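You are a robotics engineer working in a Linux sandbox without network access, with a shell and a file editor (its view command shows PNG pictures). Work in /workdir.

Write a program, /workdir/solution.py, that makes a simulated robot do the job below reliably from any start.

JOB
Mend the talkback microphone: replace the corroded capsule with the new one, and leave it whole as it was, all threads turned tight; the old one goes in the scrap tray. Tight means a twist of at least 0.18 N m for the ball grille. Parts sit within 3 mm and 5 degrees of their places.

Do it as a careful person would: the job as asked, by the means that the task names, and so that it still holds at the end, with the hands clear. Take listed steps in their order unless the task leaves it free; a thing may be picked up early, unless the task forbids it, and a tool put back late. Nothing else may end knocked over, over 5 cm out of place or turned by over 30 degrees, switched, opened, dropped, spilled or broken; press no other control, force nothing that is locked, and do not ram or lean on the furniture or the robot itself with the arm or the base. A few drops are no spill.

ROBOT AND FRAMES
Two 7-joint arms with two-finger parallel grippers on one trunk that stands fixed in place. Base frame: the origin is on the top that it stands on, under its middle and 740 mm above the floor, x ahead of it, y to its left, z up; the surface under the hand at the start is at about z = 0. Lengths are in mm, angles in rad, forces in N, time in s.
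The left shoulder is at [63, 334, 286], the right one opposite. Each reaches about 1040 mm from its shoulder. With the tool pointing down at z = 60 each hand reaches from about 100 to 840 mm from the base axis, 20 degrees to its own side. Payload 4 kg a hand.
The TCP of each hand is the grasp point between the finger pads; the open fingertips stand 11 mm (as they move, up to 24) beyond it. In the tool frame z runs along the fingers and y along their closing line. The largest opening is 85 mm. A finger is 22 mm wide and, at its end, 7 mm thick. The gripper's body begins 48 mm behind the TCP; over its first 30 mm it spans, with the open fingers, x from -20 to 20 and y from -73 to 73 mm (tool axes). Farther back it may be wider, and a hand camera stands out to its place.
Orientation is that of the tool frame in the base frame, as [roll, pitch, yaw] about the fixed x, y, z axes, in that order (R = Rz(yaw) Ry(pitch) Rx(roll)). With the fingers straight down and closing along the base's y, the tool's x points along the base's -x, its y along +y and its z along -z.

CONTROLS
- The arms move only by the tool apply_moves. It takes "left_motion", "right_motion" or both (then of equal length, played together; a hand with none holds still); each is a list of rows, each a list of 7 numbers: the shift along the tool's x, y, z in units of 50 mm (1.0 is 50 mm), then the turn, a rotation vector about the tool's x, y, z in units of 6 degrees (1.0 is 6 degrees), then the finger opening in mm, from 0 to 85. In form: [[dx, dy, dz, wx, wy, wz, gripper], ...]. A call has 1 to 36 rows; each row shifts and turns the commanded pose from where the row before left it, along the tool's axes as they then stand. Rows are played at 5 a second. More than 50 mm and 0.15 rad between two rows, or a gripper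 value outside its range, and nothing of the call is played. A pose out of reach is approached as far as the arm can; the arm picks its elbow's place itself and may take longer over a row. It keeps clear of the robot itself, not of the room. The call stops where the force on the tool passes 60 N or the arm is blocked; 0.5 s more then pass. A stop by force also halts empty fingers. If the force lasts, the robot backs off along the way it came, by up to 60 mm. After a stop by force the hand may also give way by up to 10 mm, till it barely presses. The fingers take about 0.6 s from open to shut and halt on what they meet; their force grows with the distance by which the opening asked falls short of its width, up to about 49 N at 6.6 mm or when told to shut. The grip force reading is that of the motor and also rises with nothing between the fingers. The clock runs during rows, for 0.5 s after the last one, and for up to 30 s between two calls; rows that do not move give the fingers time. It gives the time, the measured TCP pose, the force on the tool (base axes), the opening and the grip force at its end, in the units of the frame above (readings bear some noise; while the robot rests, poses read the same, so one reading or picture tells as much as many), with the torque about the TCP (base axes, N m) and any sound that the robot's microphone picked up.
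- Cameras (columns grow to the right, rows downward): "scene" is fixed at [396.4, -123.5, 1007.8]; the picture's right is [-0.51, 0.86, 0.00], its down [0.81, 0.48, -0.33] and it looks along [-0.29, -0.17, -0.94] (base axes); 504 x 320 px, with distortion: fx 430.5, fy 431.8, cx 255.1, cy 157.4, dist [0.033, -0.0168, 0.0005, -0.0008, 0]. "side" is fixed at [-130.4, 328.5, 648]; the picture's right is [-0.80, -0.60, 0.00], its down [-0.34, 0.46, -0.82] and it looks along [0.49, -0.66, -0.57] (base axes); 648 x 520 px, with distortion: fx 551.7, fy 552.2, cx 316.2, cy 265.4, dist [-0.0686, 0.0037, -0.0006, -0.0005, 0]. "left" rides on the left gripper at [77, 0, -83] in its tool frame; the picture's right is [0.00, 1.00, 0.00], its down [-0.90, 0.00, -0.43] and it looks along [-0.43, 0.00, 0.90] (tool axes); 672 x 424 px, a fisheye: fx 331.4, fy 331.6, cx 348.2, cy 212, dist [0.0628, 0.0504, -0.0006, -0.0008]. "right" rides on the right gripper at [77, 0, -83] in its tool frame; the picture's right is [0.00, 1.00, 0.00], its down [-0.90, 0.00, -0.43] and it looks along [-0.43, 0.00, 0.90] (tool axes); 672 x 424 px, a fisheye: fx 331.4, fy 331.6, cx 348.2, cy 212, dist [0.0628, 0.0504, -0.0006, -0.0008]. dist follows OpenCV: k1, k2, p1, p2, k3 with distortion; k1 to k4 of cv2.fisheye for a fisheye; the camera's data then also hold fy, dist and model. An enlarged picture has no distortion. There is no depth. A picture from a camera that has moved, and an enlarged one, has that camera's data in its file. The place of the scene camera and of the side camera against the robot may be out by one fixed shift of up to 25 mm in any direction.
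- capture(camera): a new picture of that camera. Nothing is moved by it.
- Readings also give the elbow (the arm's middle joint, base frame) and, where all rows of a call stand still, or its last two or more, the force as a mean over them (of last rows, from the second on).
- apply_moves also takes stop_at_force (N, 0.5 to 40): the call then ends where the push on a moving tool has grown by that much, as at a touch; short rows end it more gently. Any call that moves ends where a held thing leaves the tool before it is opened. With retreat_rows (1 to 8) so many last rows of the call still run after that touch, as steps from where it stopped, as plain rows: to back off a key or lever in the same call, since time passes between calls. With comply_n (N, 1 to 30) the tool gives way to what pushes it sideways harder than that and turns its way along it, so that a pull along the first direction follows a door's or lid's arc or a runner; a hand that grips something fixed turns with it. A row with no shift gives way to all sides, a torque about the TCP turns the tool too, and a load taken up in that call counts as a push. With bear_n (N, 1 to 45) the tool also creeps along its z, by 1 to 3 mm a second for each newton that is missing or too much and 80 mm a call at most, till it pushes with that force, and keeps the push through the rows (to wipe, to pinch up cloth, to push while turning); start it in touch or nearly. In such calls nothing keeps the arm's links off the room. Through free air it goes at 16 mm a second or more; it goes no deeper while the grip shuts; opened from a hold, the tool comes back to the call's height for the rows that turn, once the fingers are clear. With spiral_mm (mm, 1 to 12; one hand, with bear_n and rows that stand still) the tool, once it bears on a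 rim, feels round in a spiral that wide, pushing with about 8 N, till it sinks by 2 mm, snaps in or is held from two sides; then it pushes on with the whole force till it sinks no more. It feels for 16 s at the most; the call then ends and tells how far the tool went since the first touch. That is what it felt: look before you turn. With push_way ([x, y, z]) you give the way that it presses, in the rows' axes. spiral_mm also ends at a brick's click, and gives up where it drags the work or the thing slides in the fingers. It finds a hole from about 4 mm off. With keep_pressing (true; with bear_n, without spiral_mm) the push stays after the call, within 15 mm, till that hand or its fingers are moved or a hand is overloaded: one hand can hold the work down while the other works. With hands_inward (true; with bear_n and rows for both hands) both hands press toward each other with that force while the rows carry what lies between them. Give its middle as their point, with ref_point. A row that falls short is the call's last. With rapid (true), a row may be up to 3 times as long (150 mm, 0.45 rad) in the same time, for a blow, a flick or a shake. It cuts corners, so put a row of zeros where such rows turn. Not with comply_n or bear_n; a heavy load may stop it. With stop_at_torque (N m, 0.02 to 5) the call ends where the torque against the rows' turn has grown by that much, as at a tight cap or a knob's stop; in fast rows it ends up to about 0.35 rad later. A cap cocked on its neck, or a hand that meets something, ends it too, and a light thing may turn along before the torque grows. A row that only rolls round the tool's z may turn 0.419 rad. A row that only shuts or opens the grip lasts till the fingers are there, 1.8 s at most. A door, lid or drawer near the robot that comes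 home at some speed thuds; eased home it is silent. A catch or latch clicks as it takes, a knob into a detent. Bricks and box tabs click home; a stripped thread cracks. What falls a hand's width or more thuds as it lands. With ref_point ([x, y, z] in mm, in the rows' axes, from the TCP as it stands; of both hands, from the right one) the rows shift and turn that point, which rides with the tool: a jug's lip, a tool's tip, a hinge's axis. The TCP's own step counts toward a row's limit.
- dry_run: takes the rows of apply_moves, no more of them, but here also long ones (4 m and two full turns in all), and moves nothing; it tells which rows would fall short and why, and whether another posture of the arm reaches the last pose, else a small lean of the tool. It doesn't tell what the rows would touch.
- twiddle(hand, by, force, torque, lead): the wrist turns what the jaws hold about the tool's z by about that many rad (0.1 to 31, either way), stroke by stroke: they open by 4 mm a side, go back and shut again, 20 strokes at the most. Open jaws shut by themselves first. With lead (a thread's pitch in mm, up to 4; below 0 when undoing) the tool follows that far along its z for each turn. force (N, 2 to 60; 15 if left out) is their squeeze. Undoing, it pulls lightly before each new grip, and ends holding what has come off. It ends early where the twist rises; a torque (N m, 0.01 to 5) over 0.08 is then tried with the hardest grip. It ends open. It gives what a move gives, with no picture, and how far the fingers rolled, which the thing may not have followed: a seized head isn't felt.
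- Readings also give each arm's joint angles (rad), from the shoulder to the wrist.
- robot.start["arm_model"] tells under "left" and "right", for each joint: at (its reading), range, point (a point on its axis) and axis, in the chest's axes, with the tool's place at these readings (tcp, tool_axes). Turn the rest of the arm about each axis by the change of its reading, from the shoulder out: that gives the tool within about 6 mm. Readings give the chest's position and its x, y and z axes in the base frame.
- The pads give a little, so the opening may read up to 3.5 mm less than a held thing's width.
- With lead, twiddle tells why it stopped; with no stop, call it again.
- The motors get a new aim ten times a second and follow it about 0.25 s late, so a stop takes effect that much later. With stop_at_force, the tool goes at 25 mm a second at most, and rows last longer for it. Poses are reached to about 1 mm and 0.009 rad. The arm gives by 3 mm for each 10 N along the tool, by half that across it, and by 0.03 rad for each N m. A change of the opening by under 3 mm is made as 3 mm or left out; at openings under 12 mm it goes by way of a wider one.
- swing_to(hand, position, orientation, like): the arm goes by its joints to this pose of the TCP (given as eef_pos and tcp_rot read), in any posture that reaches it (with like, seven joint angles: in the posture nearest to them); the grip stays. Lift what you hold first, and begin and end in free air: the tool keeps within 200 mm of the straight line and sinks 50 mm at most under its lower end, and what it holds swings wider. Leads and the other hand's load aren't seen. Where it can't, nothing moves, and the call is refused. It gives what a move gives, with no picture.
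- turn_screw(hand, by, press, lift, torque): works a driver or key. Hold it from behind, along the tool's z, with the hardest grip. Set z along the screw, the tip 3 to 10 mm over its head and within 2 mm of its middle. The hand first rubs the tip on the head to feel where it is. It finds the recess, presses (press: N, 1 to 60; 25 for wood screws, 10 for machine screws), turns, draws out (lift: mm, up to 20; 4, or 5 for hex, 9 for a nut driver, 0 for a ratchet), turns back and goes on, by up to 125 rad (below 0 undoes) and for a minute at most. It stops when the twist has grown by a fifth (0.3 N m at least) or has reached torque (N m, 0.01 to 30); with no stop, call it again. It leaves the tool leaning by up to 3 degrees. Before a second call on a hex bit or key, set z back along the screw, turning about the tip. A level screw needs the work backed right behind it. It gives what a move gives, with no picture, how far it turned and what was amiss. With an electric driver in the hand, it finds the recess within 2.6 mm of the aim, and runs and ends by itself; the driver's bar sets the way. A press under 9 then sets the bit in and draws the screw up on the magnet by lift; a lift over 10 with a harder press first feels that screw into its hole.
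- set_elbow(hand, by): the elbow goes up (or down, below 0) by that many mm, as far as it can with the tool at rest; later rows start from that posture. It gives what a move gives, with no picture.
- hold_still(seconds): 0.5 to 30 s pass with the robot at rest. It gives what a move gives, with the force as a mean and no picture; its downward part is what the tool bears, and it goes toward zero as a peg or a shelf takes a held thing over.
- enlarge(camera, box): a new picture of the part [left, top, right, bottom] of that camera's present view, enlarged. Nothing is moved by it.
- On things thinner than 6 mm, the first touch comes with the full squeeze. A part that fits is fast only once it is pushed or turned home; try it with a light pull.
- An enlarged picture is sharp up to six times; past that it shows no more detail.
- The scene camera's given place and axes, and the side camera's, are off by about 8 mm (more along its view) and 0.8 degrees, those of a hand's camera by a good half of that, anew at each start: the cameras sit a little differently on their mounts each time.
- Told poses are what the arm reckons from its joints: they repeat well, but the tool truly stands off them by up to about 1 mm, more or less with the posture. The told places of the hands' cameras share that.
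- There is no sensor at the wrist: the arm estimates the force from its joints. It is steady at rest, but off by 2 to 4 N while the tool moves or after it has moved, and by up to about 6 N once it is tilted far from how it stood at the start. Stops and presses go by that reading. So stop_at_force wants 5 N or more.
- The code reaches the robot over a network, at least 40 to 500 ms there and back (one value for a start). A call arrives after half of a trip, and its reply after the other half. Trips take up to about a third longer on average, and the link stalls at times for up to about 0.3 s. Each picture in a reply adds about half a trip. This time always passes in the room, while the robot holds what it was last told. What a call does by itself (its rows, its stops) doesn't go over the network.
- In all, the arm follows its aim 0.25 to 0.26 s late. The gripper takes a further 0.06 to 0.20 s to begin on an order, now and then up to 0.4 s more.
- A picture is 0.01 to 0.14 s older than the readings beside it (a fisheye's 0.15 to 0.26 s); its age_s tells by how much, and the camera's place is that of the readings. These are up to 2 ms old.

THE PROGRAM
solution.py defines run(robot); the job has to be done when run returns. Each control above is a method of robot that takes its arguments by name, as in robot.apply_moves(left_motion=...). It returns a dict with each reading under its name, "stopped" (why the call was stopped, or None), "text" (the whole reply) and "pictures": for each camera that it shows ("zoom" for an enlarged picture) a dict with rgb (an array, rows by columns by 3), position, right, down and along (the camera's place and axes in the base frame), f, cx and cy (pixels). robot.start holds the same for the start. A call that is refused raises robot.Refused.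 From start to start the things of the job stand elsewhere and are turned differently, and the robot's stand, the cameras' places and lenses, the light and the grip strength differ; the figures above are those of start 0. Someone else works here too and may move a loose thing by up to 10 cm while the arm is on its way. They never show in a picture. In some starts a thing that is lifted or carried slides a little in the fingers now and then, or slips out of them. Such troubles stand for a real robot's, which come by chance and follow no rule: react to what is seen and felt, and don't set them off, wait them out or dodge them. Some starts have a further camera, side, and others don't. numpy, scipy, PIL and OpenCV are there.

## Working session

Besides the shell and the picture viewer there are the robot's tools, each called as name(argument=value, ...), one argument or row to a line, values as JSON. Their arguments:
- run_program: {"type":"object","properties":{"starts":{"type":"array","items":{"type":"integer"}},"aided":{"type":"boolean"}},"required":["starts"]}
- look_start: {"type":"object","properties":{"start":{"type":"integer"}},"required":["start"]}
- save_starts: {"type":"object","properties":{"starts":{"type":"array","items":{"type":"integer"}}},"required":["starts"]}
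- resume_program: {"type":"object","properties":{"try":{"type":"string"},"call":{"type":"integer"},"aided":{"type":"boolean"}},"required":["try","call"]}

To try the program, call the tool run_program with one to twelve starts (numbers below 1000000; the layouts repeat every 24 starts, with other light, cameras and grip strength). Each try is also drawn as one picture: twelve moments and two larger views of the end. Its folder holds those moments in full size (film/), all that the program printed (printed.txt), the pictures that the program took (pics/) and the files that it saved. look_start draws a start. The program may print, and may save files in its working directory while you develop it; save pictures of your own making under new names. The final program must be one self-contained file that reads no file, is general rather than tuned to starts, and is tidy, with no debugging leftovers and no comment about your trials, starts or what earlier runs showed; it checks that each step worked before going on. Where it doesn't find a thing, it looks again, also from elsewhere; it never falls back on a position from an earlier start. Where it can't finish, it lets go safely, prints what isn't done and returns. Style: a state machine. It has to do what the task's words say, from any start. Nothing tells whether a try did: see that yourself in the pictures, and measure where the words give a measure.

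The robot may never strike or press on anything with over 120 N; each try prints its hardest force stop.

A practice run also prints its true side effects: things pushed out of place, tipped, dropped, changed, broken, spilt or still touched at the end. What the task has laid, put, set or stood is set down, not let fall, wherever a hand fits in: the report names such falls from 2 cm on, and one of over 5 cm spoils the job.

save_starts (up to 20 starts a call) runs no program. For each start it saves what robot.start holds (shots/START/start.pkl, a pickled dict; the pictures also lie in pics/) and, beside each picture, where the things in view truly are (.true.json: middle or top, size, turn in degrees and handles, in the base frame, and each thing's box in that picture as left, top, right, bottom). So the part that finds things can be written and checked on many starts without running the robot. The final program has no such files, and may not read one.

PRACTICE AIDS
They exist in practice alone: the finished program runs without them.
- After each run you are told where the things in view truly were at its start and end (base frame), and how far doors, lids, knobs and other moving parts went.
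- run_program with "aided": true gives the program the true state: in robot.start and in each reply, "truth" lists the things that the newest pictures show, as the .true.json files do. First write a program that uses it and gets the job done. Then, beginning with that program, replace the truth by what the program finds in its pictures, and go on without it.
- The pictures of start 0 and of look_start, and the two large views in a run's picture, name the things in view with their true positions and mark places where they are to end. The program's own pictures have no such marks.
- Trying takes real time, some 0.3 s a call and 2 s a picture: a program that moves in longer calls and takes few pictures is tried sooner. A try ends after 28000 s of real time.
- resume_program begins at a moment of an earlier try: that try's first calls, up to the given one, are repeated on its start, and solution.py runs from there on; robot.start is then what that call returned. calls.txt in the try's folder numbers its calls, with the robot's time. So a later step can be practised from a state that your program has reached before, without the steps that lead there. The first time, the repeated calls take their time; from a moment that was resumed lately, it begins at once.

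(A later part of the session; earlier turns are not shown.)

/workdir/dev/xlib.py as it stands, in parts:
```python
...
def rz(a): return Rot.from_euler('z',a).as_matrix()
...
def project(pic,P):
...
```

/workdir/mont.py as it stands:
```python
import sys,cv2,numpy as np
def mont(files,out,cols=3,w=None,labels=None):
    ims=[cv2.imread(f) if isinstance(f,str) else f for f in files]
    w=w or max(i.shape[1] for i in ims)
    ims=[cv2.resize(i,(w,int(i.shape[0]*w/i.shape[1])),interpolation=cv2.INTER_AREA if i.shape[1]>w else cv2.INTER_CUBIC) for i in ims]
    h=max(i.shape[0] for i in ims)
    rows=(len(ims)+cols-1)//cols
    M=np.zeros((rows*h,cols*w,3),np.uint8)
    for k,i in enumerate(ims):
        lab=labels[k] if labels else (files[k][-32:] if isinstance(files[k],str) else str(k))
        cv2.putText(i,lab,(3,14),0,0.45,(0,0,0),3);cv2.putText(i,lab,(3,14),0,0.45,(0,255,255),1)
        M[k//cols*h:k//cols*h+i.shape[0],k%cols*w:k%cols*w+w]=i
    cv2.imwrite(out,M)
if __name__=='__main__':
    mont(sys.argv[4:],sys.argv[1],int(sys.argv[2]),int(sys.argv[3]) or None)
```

```bash
cd /workdir; cat > dev/geo.py <<'E'
import pickle,json,glob,sys,numpy as np,cv2
sys.path.insert(0,'dev'); sys.path.insert(0,'.')
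from xlib import *
from mont import mont
# zero-configuration of both arms from the model
d=pickle.load(open('shots/3/start.pkl','rb'))
for s in (0,3,9):
  d=pickle.load(open(f'shots/{s}/start.pkl','rb'))
  for h in ('left','right'):
    m=d['arm_model'][h]; P=np.array(m['point']);A=np.array(m['axis']); R=np.eye(3);t=np.zeros(3)
    out=[]
    for i in range(7):
        out.append((R@P[i]+t,R@A[i]))
        Ri=Rot.from_rotvec(-m['at'][i]*A[i]/np.linalg.norm(A[i])).as_matrix()
        t=t+R@(P[i]-Ri@P[i]);R=R@Ri
    print(s,h,[ (np.round(p,1).tolist(),np.round(a,2).tolist()) for p,a in out], R@m['tcp']+t, (R@np.array(m['tool_axes']).T).round(2).tolist())
E
python3 dev/geo.py; python3 - <<'E'
import pickle,numpy as np
for s in (2,3,4,6,9,12):
    p=pickle.load(open(f'/workdir/shots/{s}/start.pkl','rb'))['pictures']['side']; print(s,p['position'],p['f'],p['rgb'].shape)
E
```

```text
0 left [([60.0, 330.0, -128.3], [0.0, 0.0, -1.0]), ([60.0, 335.4, 0.0], [0.0, 1.0, 0.0]), ([60.0, 341.8, 210.4], [0.0, -0.0, 1.0]), ([60.0, 335.4, 420.8], [-0.0, 1.0, 0.0]), ([60.0, 329.0, 629.2], [-0.0, -0.0, 1.0]), ([60.0, 328.8, 735.2], [-0.0, 1.0, -0.0]), ([60.1, 328.6, 902.6], [-0.0, 0.0, 1.0])] [  60.06  328.64 1044.67] [[-1.0, 0.0, -0.0], [-0.0, -1.0, 0.0], [-0.0, 0.0, 1.0]]
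0 right [([60.0, -330.0, -128.3], [0.0, 0.0, 1.0]), ([60.0, -335.3, -0.0], [0.0, 1.0, 0.0]), ([60.0, -341.7, 210.4], [-0.0, -0.0, -1.0]), ([60.0, -335.4, 420.8], [0.0, 1.0, 0.0]), ([60.1, -329.0, 629.3], [-0.0, 0.0, -1.0]), ([60.1, -328.9, 735.3], [0.0, 1.0, -0.0]), ([60.1, -328.7, 902.7], [-0.0, -0.0, -1.0])] [  60.16 -328.75 1044.77] [[-1.0, -0.0, 0.0], [0.0, -1.0, 0.0], [0.0, 0.0, 1.0]]
3 left [([60.0, 330.0, -128.3], [0.0, 0.0, -1.0]), ([60.0, 335.4, -0.0], [0.0, 1.0, 0.0]), ([60.0, 341.7, 210.4], [-0.0, -0.0, 1.0]), ([60.0, 335.3, 420.8], [0.0, 1.0, -0.0]), ([60.0, 329.0, 629.2], [-0.0, 0.0, 1.0]), ([60.1, 328.8, 735.1], [0.0, 1.0, 0.0]), ([60.0, 328.7, 902.5], [-0.0, -0.0, 1.0])] [  60.1   328.72 1044.55] [[-1.0, -0.0, -0.0], [0.0, -1.0, -0.0], [-0.0, -0.0, 1.0]]
3 right [([60.0, -330.0, -128.3], [0.0, 0.0, 1.0]), ([60.0, -335.4, 0.0], [-0.0, 1.0, 0.0]), ([59.9, -341.8, 210.4], [0.0, -0.0, -1.0]), ([60.0, -335.4, 420.8], [0.0, 1.0, 0.0]), ([60.0, -329.0, 629.1], [0.0, -0.0, -1.0]), ([60.0, -328.8, 735.1], [0.0, 1.0, -0.0]), ([60.0, -328.6, 902.5], [0.0, -0.0, -1.0])] [  59.93 -328.55 1044.62] [[-1.0, -0.0, -0.0], [0.0, -1.0, 0.0], [-0.0, 0.0, 1.0]]
9 left [([60.0, 330.0, -128.3], [0.0, 0.0, -1.0]), ([60.0, 335.3, 0.0], [0.0, 1.0, 0.0]), ([60.0, 341.7, 210.4], [0.0, -0.0, 1.0]), ([60.1, 335.4, 420.8], [0.0, 1.0, 0.0]), ([60.0, 329.0, 629.2], [0.0, -0.0, 1.0]), ([60.0, 328.9, 735.2], [0.0, 1.0, -0.0]), ([60.0, 328.6, 902.7], [-0.0, 0.0, 1.0])] [  60.01  328.7  1044.65] [[-1.0, -0.0, -0.0], [0.0, -1.0, 0.0], [-0.0, 0.0, 1.0]]
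9 right [([60.0, -330.0, -128.3], [0.0, 0.0, 1.0]), ([60.0, -335.3, 0.0], [0.0, 1.0, 0.0]), ([60.0, -341.8, 210.4], [-0.0, -0.0, -1.0]), ([60.0, -335.4, 420.7], [-0.0, 1.0, -0.0]), ([60.0, -329.0, 629.2], [-0.0, -0.0, -1.0]), ([60.0, -328.8, 735.1], [0.0, 1.0, -0.0]), ([60.1, -328.6, 902.5], [-0.0, -0.0, -1.0])] [  60.06 -328.65 1044.63] [[-1.0, 0.0, 0.0], [-0.0, -1.0, 0.0], [0.0, 0.0, 1.0]]
2 [-535.7 -432.4  762.4] 660.0 (520, 648, 3)
3 [-312.3 -622.2  895.4] 660.0 (520, 648, 3)
4 [-131.2 1046.6  917. ] 660.0 (520, 648, 3)
6 [-222.7 -485.6 1105.8] 649.7 (520, 648, 3)
9 [-196.1 1435.9  431.3] 660.0 (520, 648, 3)
12 [-403.1 1293.5  493.4] 660.0 (520, 648, 3)
```

```bash
cd /workdir; cat > dev/geo2.py <<'E'
import pickle,sys,numpy as np,cv2
sys.path.insert(0,'dev'); sys.path.insert(0,'.')
from xlib import *
from scipy.optimize import least_squares
pic={s:pickle.load(open(f'shots/{s}/start.pkl','rb'))['pictures']['side'] for s in (2,3,4,6,9,12)}
def tri(o):
    r=least_squares(lambda P:np.concatenate([project(pic[s],P)-uv for s,uv in o.items()]),[0,0,100.]); print(r.x,r.fun)
tri({2:(341,435),3:(280,400),6:(285,425),9:(452,280)})
tri({2:(380,405),3:(319,382),6:(321,402),9:(412,281)})
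tri({2:(303,456),3:(232,415),6:(243,438),9:(482,280)})
top={2:(255,0),3:(80,0),6:(105,160),9:(520,0)}
def f(v):
    return np.concatenate([project(pic[s],np.array([v[0],v[1],0])+v[4+i]*np.array([v[2],v[3],1]))-uv for i,(s,uv) in enumerate(top.items())]+[project(pic[s],np.array([v[0],v[1],0])+v[8]*np.array([v[2],v[3],1]))-uv for s,uv in {2:(341,435),3:(280,400),6:(285,425),9:(452,280)}.items()])
r=least_squares(f,[0,0,0,0,500,500,500,500,100.]);print(r.x,r.fun)
E
python3 dev/geo2.py
```

```text
[-17.51 -10.31 122.01] [ 1.51 -3.25 -9.06 -0.45  5.28  4.67 -3.39  1.69]
[ 62.58  -5.37 117.79] [-4.41 -1.8  -5.06 -2.87  9.9   6.53  0.42  0.58]
[-89.01  -2.91 128.47] [-0.39 -1.75 -5.85 -2.48  5.97  4.77 -0.71  1.68]
[ 13.77  -7.76  -0.25  -0.02 689.22 742.14 761.56 706.77 122.14] [-3.09  0.65  8.57 -3.81 -1.55  1.07 11.79  3.45  1.77 -3.38 -8.82 -0.51  5.51  4.64 -3.52  1.61]
```

```bash
cd /workdir; mkdir -p src; cat > src/10_head.py <<'E'
"""Replace the corroded capsule of the talkback microphone.

Lengths are in mm, angles in rad and forces in N, all in the robot's base frame.
"""
import math
from dataclasses import dataclass

import cv2
import numpy as np
from scipy.ndimage import map_coordinates
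from scipy.optimize import least_squares
from scipy.spatial.transform import Rotation

HANDS = ("left", "right")
UP = np.array([0.0, 0.0, 1.0])
DOWN = np.diag([-1.0, 1.0, -1.0])  # fingers down, closing along y, camera toward the robot

# The microphone, as heights over the bench and radii.
BASE_R, BASE_H = 60.0, 10.0
BOSS_Z, BOSS_R, SOCKET_R = 136.0, 15.0, 7.0
GRILLE_SEAT_Z, GRILLE_H, BALL_UP, BAND_R = 128.0, 56.0, 30.0, 26.5
THREAD_PITCH, THREAD_DEPTH = 1.0, 3.0
# A capsule: a body with a face at one end and a stub at the other.
CAPSULE_R, BODY_H, STUB_H, STUB_R, FACE_R = 11.5, 26.0, 7.0, 6.8, 9.5
CAPSULE_TOP_Z = BOSS_Z + BODY_H
TRAY_SIZE, TRAY_FLOOR = (130.0, 100.0, 25.0), 4.0
BOARD_SIZE = (110.0, 90.0, 14.0)
LEAFLET_W, LEAFLET_H, LEAFLET_D, LEAFLET_LEAN = 420.0, 287.0, 145.0, math.radians(15)


class Trouble(Exception):
    """A step did not work out; the state machine looks again and decides."""


def unit(v):
    return v / np.linalg.norm(v, axis=-1, keepdims=True)


def turn(axis, angle):
    """Rotation matrices about one unit axis, for one angle or an array of them."""
    k = np.cross(np.eye(3), axis)
    angle = np.asarray(angle, float)[..., None, None]
    return np.eye(3) + np.sin(angle) * k + (1 - np.cos(angle)) * (k @ k)


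def heading(angle):
    return np.array([math.cos(angle), math.sin(angle), 0.0])


def wrap(angle):
    return (angle + math.pi) % (2 * math.pi) - math.pi


def at_height(point, z):
    return np.array([point[0], point[1], z], float)
E
cat > src/20_kin.py <<'E'


# ---------------------------------------------------------------- arms and the space round them

def finger_reach(opening):
    """How far the fingertips stand beyond the TCP at this opening."""
    return math.sqrt(57.5 ** 2 - (opening / 2 - 5.7) ** 2) - 33.0


def hand_balls(opening):
    """The hand, as balls (x, y, z, radius) in the tool frame."""
    y, tip = opening / 2, finger_reach(opening)
    finger = [(8, y + 3.5, tip - 3.5, 4), (0, y + 3.5, tip - 3.5, 4), (7, y + 5, tip - 12, 6),
              (5, y + 7, tip - 23, 8), (5, y + 9, tip - 35, 10), (8, y + 19, tip - 50, 13),
              (8, (y + 72) / 2, tip / 2 - 60, 13), (8, 54, -74, 13), (0, 24, -68, 21)]
    balls = {(sx * x, sy * y, z, r) for x, y, z, r in finger for sx in (-1, 1) for sy in (-1, 1)}
    rest = [(0, 0, -95, 40), (0, 0, -130, 42), (0, 0, -170, 47), (0, 0, -215, 47), (0, 0, -260, 50),
            (55, 0, -98, 16), (82, 0, -92, 25), (58, 24, -160, 28), (58, -24, -160, 28)]
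    return np.array(sorted(balls) + rest, float)


class Kinematics:
    """Forward and inverse kinematics of one arm, for many postures at once."""

    def __init__(self, model, chest):
        axes, points = unit(np.array(model["axis"], float)), np.array(model["point"]) + chest
        rot, shift = np.eye(3), np.zeros(3)
        self.axes, self.points = np.zeros((7, 3)), np.zeros((7, 3))
        for i in range(7):
            self.axes[i], self.points[i] = rot @ axes[i], rot @ points[i] + shift
            back = turn(axes[i], -model["at"][i])
            shift, rot = shift + rot @ (points[i] - back @ points[i]), rot @ back
        self.tcp = rot @ (np.array(model["tcp"]) + chest) + shift
        self.tool = Rotation.from_matrix(rot @ np.array(model["tool_axes"]).T).as_matrix()
        self.low, self.high = np.array(model["range"], float).T
        self.shoulder = at_height(self.points[0], self.points[1, 2])
        self.upper, self.fore, self.hand = np.diff([*self.points[1::2, 2], self.tcp[2]])

    def forward(self, q):
        """Joint points, joint axes, TCP and tool axes for postures q (n by 7)."""
        rot, shift = np.broadcast_to(np.eye(3), (len(q), 3, 3)), np.zeros((len(q), 3))
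        points, axes = [], []
        for i in range(7):
            points.append(rot @ self.points[i] + shift)
            axes.append(rot @ self.axes[i])
            rot = rot @ turn(self.axes[i], q[:, i])
            shift = points[-1] - rot @ self.points[i]
        return np.stack(points, 1), np.stack(axes, 1), rot @ self.tcp + shift, rot @ self.tool

    def follow(self, q, pos, rot, steps=5):
        """The postures nearest to q that reach the poses, and whether they do."""
        for step in range(steps + 1):
            points, axes, tcp, tool = self.forward(q)
            twist = Rotation.from_matrix(rot @ tool.transpose(0, 2, 1)).as_rotvec()
            error = np.concatenate([(pos - tcp) / 300, twist], 1)
            if step == steps:
                return q, np.abs(error).max(1) < 3e-3
            jac = np.concatenate([np.cross(axes, tcp[:, None] - points) / 300, axes], 2)
            gram = jac.transpose(0, 2, 1) @ jac + 1e-3 * np.eye(6)
            q = q + np.clip((jac @ np.linalg.solve(gram, error[..., None]))[..., 0], -0.4, 0.4)

    def postures(self, pos, rot):
        """Postures for many poses: the index of the pose, the posture, the elbow's swivel."""
        swivels = np.radians(np.arange(-100, 101, 20))
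        line = pos - self.hand * rot[:, :, 2] - self.shoulder
        span = np.linalg.norm(line, axis=1)
        bend = (span ** 2 - self.upper ** 2 - self.fore ** 2) / (2 * self.upper * self.fore)
        index = np.repeat(np.flatnonzero(np.abs(bend) < 0.99), len(swivels))
        swivel = np.resize(swivels, len(index))
        line, span, bend = line[index], span[index, None], np.arccos(bend[index])
        along = line / span
        side = unit(np.cross(UP, along) + [1e-9, 0, 0])
        out = np.cos(swivel)[:, None] * np.cross(along, side) + np.sin(swivel)[:, None] * side
        run = (self.upper ** 2 - self.fore ** 2 + span ** 2) / (2 * span)
        upper = unit(run * along + np.sqrt(self.upper ** 2 - run ** 2) * out)
        hinge = unit(np.cross(upper, line))
        elbow = np.stack([np.cross(hinge, upper), hinge, upper], 2)
        wrist = (elbow @ turn(np.eye(3)[1], bend)).transpose(0, 2, 1) @ rot[index] @ self.tool.T

        def euler(m, sign):
            return np.stack([np.arctan2(sign * m[:, 1, 2], sign * m[:, 0, 2]),
                             sign * np.arccos(np.clip(m[:, 2, 2], -1, 1)),
                             np.arctan2(sign * m[:, 2, 1], -sign * m[:, 2, 0])], 1)

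        q = np.concatenate([np.column_stack([euler(elbow, a), bend, euler(wrist, b)])
                            for a in (1, -1) for b in (1, -1)]) * np.sign(self.axes.sum(1))
        keep = self.slack(q) > 0.05
        return np.tile(index, 4)[keep], q[keep], np.tile(swivel, 4)[keep]

    def slack(self, q):
        """The least distance of any joint from the end of its range."""
        return np.minimum(q - self.low, self.high - q).min(-1)

    def balls(self, q, hand):
        """Middles (n by k by 3) and radii of the balls that cover the arm and the hand."""
        points, _, tcp, tool = self.forward(q)
        shoulder, elbow, wrist = points[:, 1], points[:, 3], points[:, 5]
        links = [shoulder + (elbow - shoulder) * t for t in (0.25, 0.45, 0.65, 0.83, 1.0)]
        links += [elbow + (wrist - elbow) * t for t in (0.2, 0.4, 0.6, 0.8, 1.0)]
        radii = [60, 52, 52, 62, 72, 60, 48, 44, 52, 58]
        middles = np.concatenate([np.stack(links, 1), place_balls(hand, tcp, tool)], 1)
        return middles, np.concatenate([radii, hand[:, 3]])


def place_balls(hand, pos, rot):
    return pos[:, None] + hand[:, :3] @ rot.transpose(0, 2, 1)


def pillar(middle, radius, top):
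    """An obstacle is a function from points to their distance from it. This one is upright."""
    def distance(p):
        side = np.hypot(p[..., 0] - middle[0], p[..., 1] - middle[1]) - radius
        return np.maximum(side, p[..., 2] - top)
    return distance


def block(middle, yaw, size):
    def distance(p):
        local = np.abs((p - at_height(middle, 0)) @ turn(UP, yaw))
        return (local - [size[0] / 2, size[1] / 2, size[2]]).max(-1)
    return distance


def rod(start, end, radius):
    start, line = np.array(start, float), np.subtract(end, start)

    def distance(p):
        share = np.clip(((p - start) * line).sum(-1) / (line * line).sum(-1), 0, 1)
        return np.linalg.norm(p - start - share[..., None] * line, axis=-1) - radius
    return distance


def leaflet_and_beyond(foot, yaw):
    """The leaning leaflet (foot: middle of its lower edge) and the workbench behind it."""
    def distance(p):
        x, y, z = np.moveaxis((p - at_height(foot, 0)) @ turn(UP, yaw), -1, 0)
        face = z * math.sin(LEAFLET_LEAN) - x * math.cos(LEAFLET_LEAN)
        sheet = np.maximum(np.maximum(face, np.abs(y) - LEAFLET_W / 2), z - LEAFLET_H)
        bench = np.maximum(LEAFLET_D - 25 - x, z - 190)
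        return np.minimum(np.minimum(sheet, bench), np.maximum(LEAFLET_D + 110 - x, z - 620))
    return distance


def bench_top(p):
    return p[..., 2]


TRUNK = [pillar((0, 0), 55, 100), block((-18, 0), 0, (195, 56, 130)),
         rod((-17, 0, 120), (-190, 0, 800), 30)]


def clearance(middles, radii, obstacles):
    """The least gap between each set of balls and the obstacles."""
    return np.min([(obstacle(middles) - radii).min(-1) for obstacle in obstacles], axis=0)


def find_path(start, goal, free, low, high, rng):
    """A short chain of postures between two, found by growing two trees toward each other."""
    def passable(a, b):
        return free(np.linspace(a, b, 3 + int(np.abs(a - b).max() / 0.03))).all()

    def grow(tree, target):
        """Extend the tree toward the target as far as the way is free."""
        near = min(tree, key=lambda chain: np.abs(chain[-1] - target).sum())
        steps = np.linspace(near[-1], target, 3 + int(np.abs(near[-1] - target).max() / 0.03))
        count = np.argmin(np.append(free(steps), False))
        if count < len(steps):
            count -= 2
        if count > 2:
            tree.append(near + [steps[count - 1]])
        return tree[-1], count == len(steps)

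    if passable(start, goal):
        return [start, goal]
    trees = [[[start]], [[goal]]]
    for attempt in range(300):
        mine, other = trees[attempt % 2], trees[1 - attempt % 2]
        middle = start + (goal - start) * rng.random()
        chain, _ = grow(mine, np.clip(middle + rng.normal(0, 0.3 + attempt / 200, 7), low, high))
        rest, joined = grow(other, chain[-1])
        if joined:
            path = (chain + rest[-2::-1])[::1 - 2 * (attempt % 2)]
            for _ in range(40):
                if len(path) > 2:
                    i, j = sorted(rng.choice(len(path) - 1, 2, replace=False))
                    a, b = (path[k] + (path[k + 1] - path[k]) * rng.random() for k in (i, j))
                    if passable(a, b):
                        path = path[:i + 1] + [a, b] + path[j + 1:]
            short = [start]
            while len(path) > 1:
                last = next((k for k in range(len(path) - 1, 1, -1)
                             if passable(path[0], path[k])), 1)
                path = path[last:]
                short.append(path[0])
            return short
    return None
E
cat > dev/ov.py <<'E'
import sys,pickle
sys.path.insert(0,'dev'); sys.path.insert(0,'.')
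exec(open('src/10_head.py').read()+open('src/20_kin.py').read())
from xlib import project
from mont import mont
ims=[]
for s in (4,9,2,12):
    d=pickle.load(open(f'shots/{s}/start.pkl','rb')); pic=d['pictures']['side']; im=cv2.resize(pic['rgb'][...,::-1],None,fx=1.5,fy=1.5,interpolation=cv2.INTER_CUBIC)
    for h in HANDS:
        k=Kinematics(d['arm_model'][h],np.array(d['chest position'])); q=np.array([d[h+'_joint angles']])
        _,_,p,R=k.forward(q); 
        i,Q,sw=k.postures(p,R); Q2,ok=k.follow(Q,p[i],R[i]); print(p,d[h+'_eef_pos'],len(Q),ok.mean(),np.abs(Q-Q2).max(),np.abs(Q2-q).max(1).min())
        m,r=k.balls(q,hand_balls(85))
        for c,rr in zip(m[0],r):
            z=(c-pic['position'])@pic['along']; u=project(pic,c)*1.5
            cv2.circle(im,(int(u[0]),int(u[1])),int(1.5*rr*pic['f']/z),(0,255,0),1)
    ims.append(im)
mont(ims,'v/a.png',2)
E
python3 dev/ov.py
```

```text
[[390.11 492.02 411.16]] [390.2, 491.6, 410.6] 23 1.0 0.08617657197703266 0.354575136657608
[[456.1   55.17 368.33]] [456.1, 55.1, 368.4] 25 1.0 0.047395734886622076 0.044814616215681585
[[ 62.05 676.77 429.02]] [61.9, 676.8, 428.7] 25 1.0 0.11428849220089676 0.445236630599958
[[374.57  34.77 339.55]] [374.6, 35.5, 340.0] 31 1.0 0.052134998405718225 0.029444748239489994
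[[308.52 341.88 428.45]] [308.4, 342.1, 428.4] 24 1.0 0.10609533014054273 0.21996157350554668
[[375.23  20.02 349.27]] [375.2, 19.7, 349.1] 31 1.0 0.05306966190032014 0.06549443526010489
[[170.16 662.84 412.84]] [170.2, 662.4, 412.9] 25 1.0 0.10895850626791848 0.3563549990768136
[[458.94  31.16 360.45]] [458.9, 30.8, 360.5] 25 1.0 0.048152153588437496 0.14319271376530995
```

View /workdir/v/a.png

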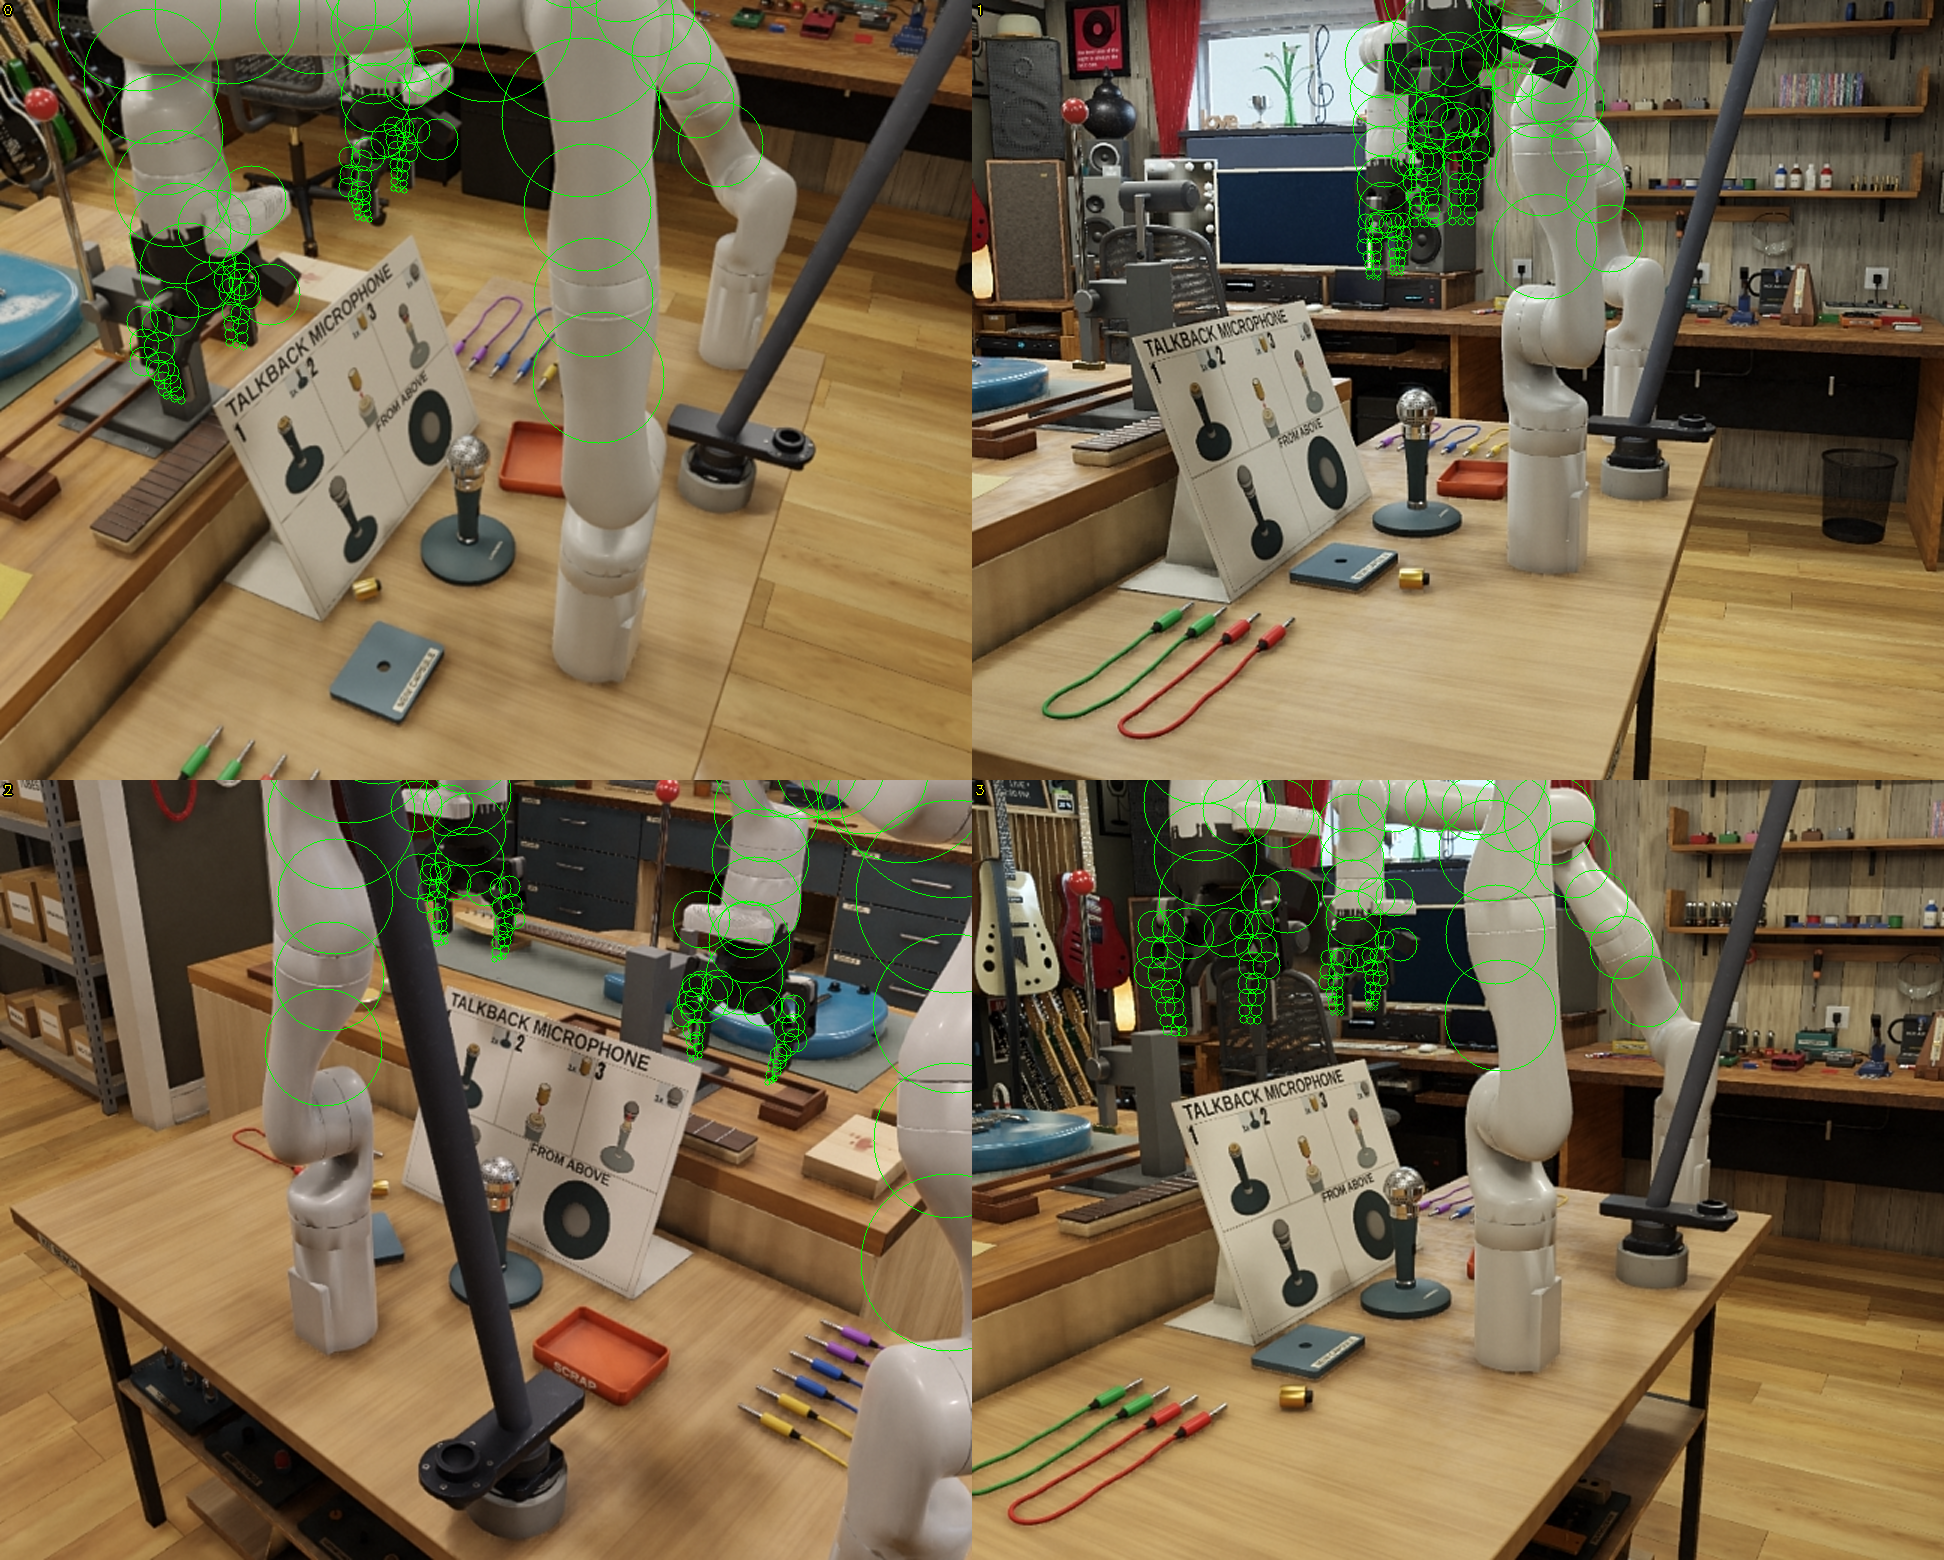

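```bash
cd /workdir; cat > dev/geo3.py <<'E'
import pickle,sys,numpy as np,cv2
sys.path.insert(0,'dev'); sys.path.insert(0,'.')
from xlib import *
from scipy.optimize import least_squares
# leaflet corners read off the side pictures (1.5x overlay), model: foot offset, lean
D={4:([428,215],-92,[(213,385),(414,236),(318,618)]),9:([426,367],-88,[(1130-972,338),(1307-972,305),(1228-972,600)]),12:([415,251],-88,[(1171-972,1102-780),(1366-972,1060-780),(1256-972,1344-780)])}
for s,(c,yaw,uv) in D.items():
    pic=pickle.load(open(f'shots/{s}/start.pkl','rb'))['pictures']['side']; R=rz(np.radians(yaw+90))
    def f(v):
        P=[[v[1],210,287],[v[1],-210,287],[v[0],210,0]]
        return np.concatenate([project(pic,R@p+[*c,0])+v[2:]-np.array(u)/1.5 for p,u in zip(P,uv)]+[[(v[0]+72.5)]])
    r=least_squares(f,[-72,20,0,0.]);print(r.x,r.fun, np.degrees(np.arctan((r.x[1]-r.x[0])/287)))
E
python3 dev/geo3.py; cat runs/005_start3/pics/003_left.json runs/005_start3/pics/005_zoom.json; echo; cat runs/006_start3/pics/057_right.json runs/006_start3/pics/058_zoom.json; python3 -c "
import cv2;print(cv2.imread('/workdir/runs/006_start3/pics/058_zoom.png').shape)"
```

```text
[-72.15  31.15   4.2   -7.53] [-0.81  8.51 -1.15 -5.68  1.96 -2.83  0.35] 19.794561286226642
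[-71.93  26.55   3.28  -8.85] [ 1.83 -0.2  -2.21 -4.57  0.38  4.77  0.57] 18.937444075440524
[-72.32  31.44   6.54   1.93] [ 1.03  0.06 -1.11 -1.42  0.07  1.36  0.18] 19.876628057269862
{"position": [178.1, 150.8, 313.4], "right": [0.0002, 1.0, 0.0001], "down": [0.9032, -0.0002, 0.4292], "along": [0.4292, 0.0, -0.9032], "f": 331.4, "cx": 348.2, "cy": 212.0, "fy": 331.6, "dist": [0.0628, 0.0504, -0.0006, -0.0008], "model": "fisheye", "age_s": 0.219}{"position": [178.1, 150.8, 313.6], "right": [0.0003, 1.0, -0.0004], "down": [0.9032, -0.0001, 0.4293], "along": [0.4293, -0.0005, -0.9032], "f": 1262.9, "cx": 344.6, "cy": 323.5, "age_s": 0.219}
{"position": [237.7, 150.5, 297.3], "right": [0.0019, 1.0, -0.0047], "down": [0.9021, 0.0004, 0.4316], "along": [0.4316, -0.005, -0.9021], "f": 331.4, "cx": 348.2, "cy": 212.0, "fy": 331.6, "dist": [0.0628, 0.0504, -0.0006, -0.0008], "model": "fisheye", "age_s": 0.2}{"position": [237.7, 150.5, 297.5], "right": [0.0019, 1.0, -0.0042], "down": [0.902, 0.0001, 0.4318], "along": [0.4318, -0.0046, -0.902], "f": 1626.1, "cx": 337.0, "cy": 933.4, "age_s": 0.191}(672, 672, 3)
```

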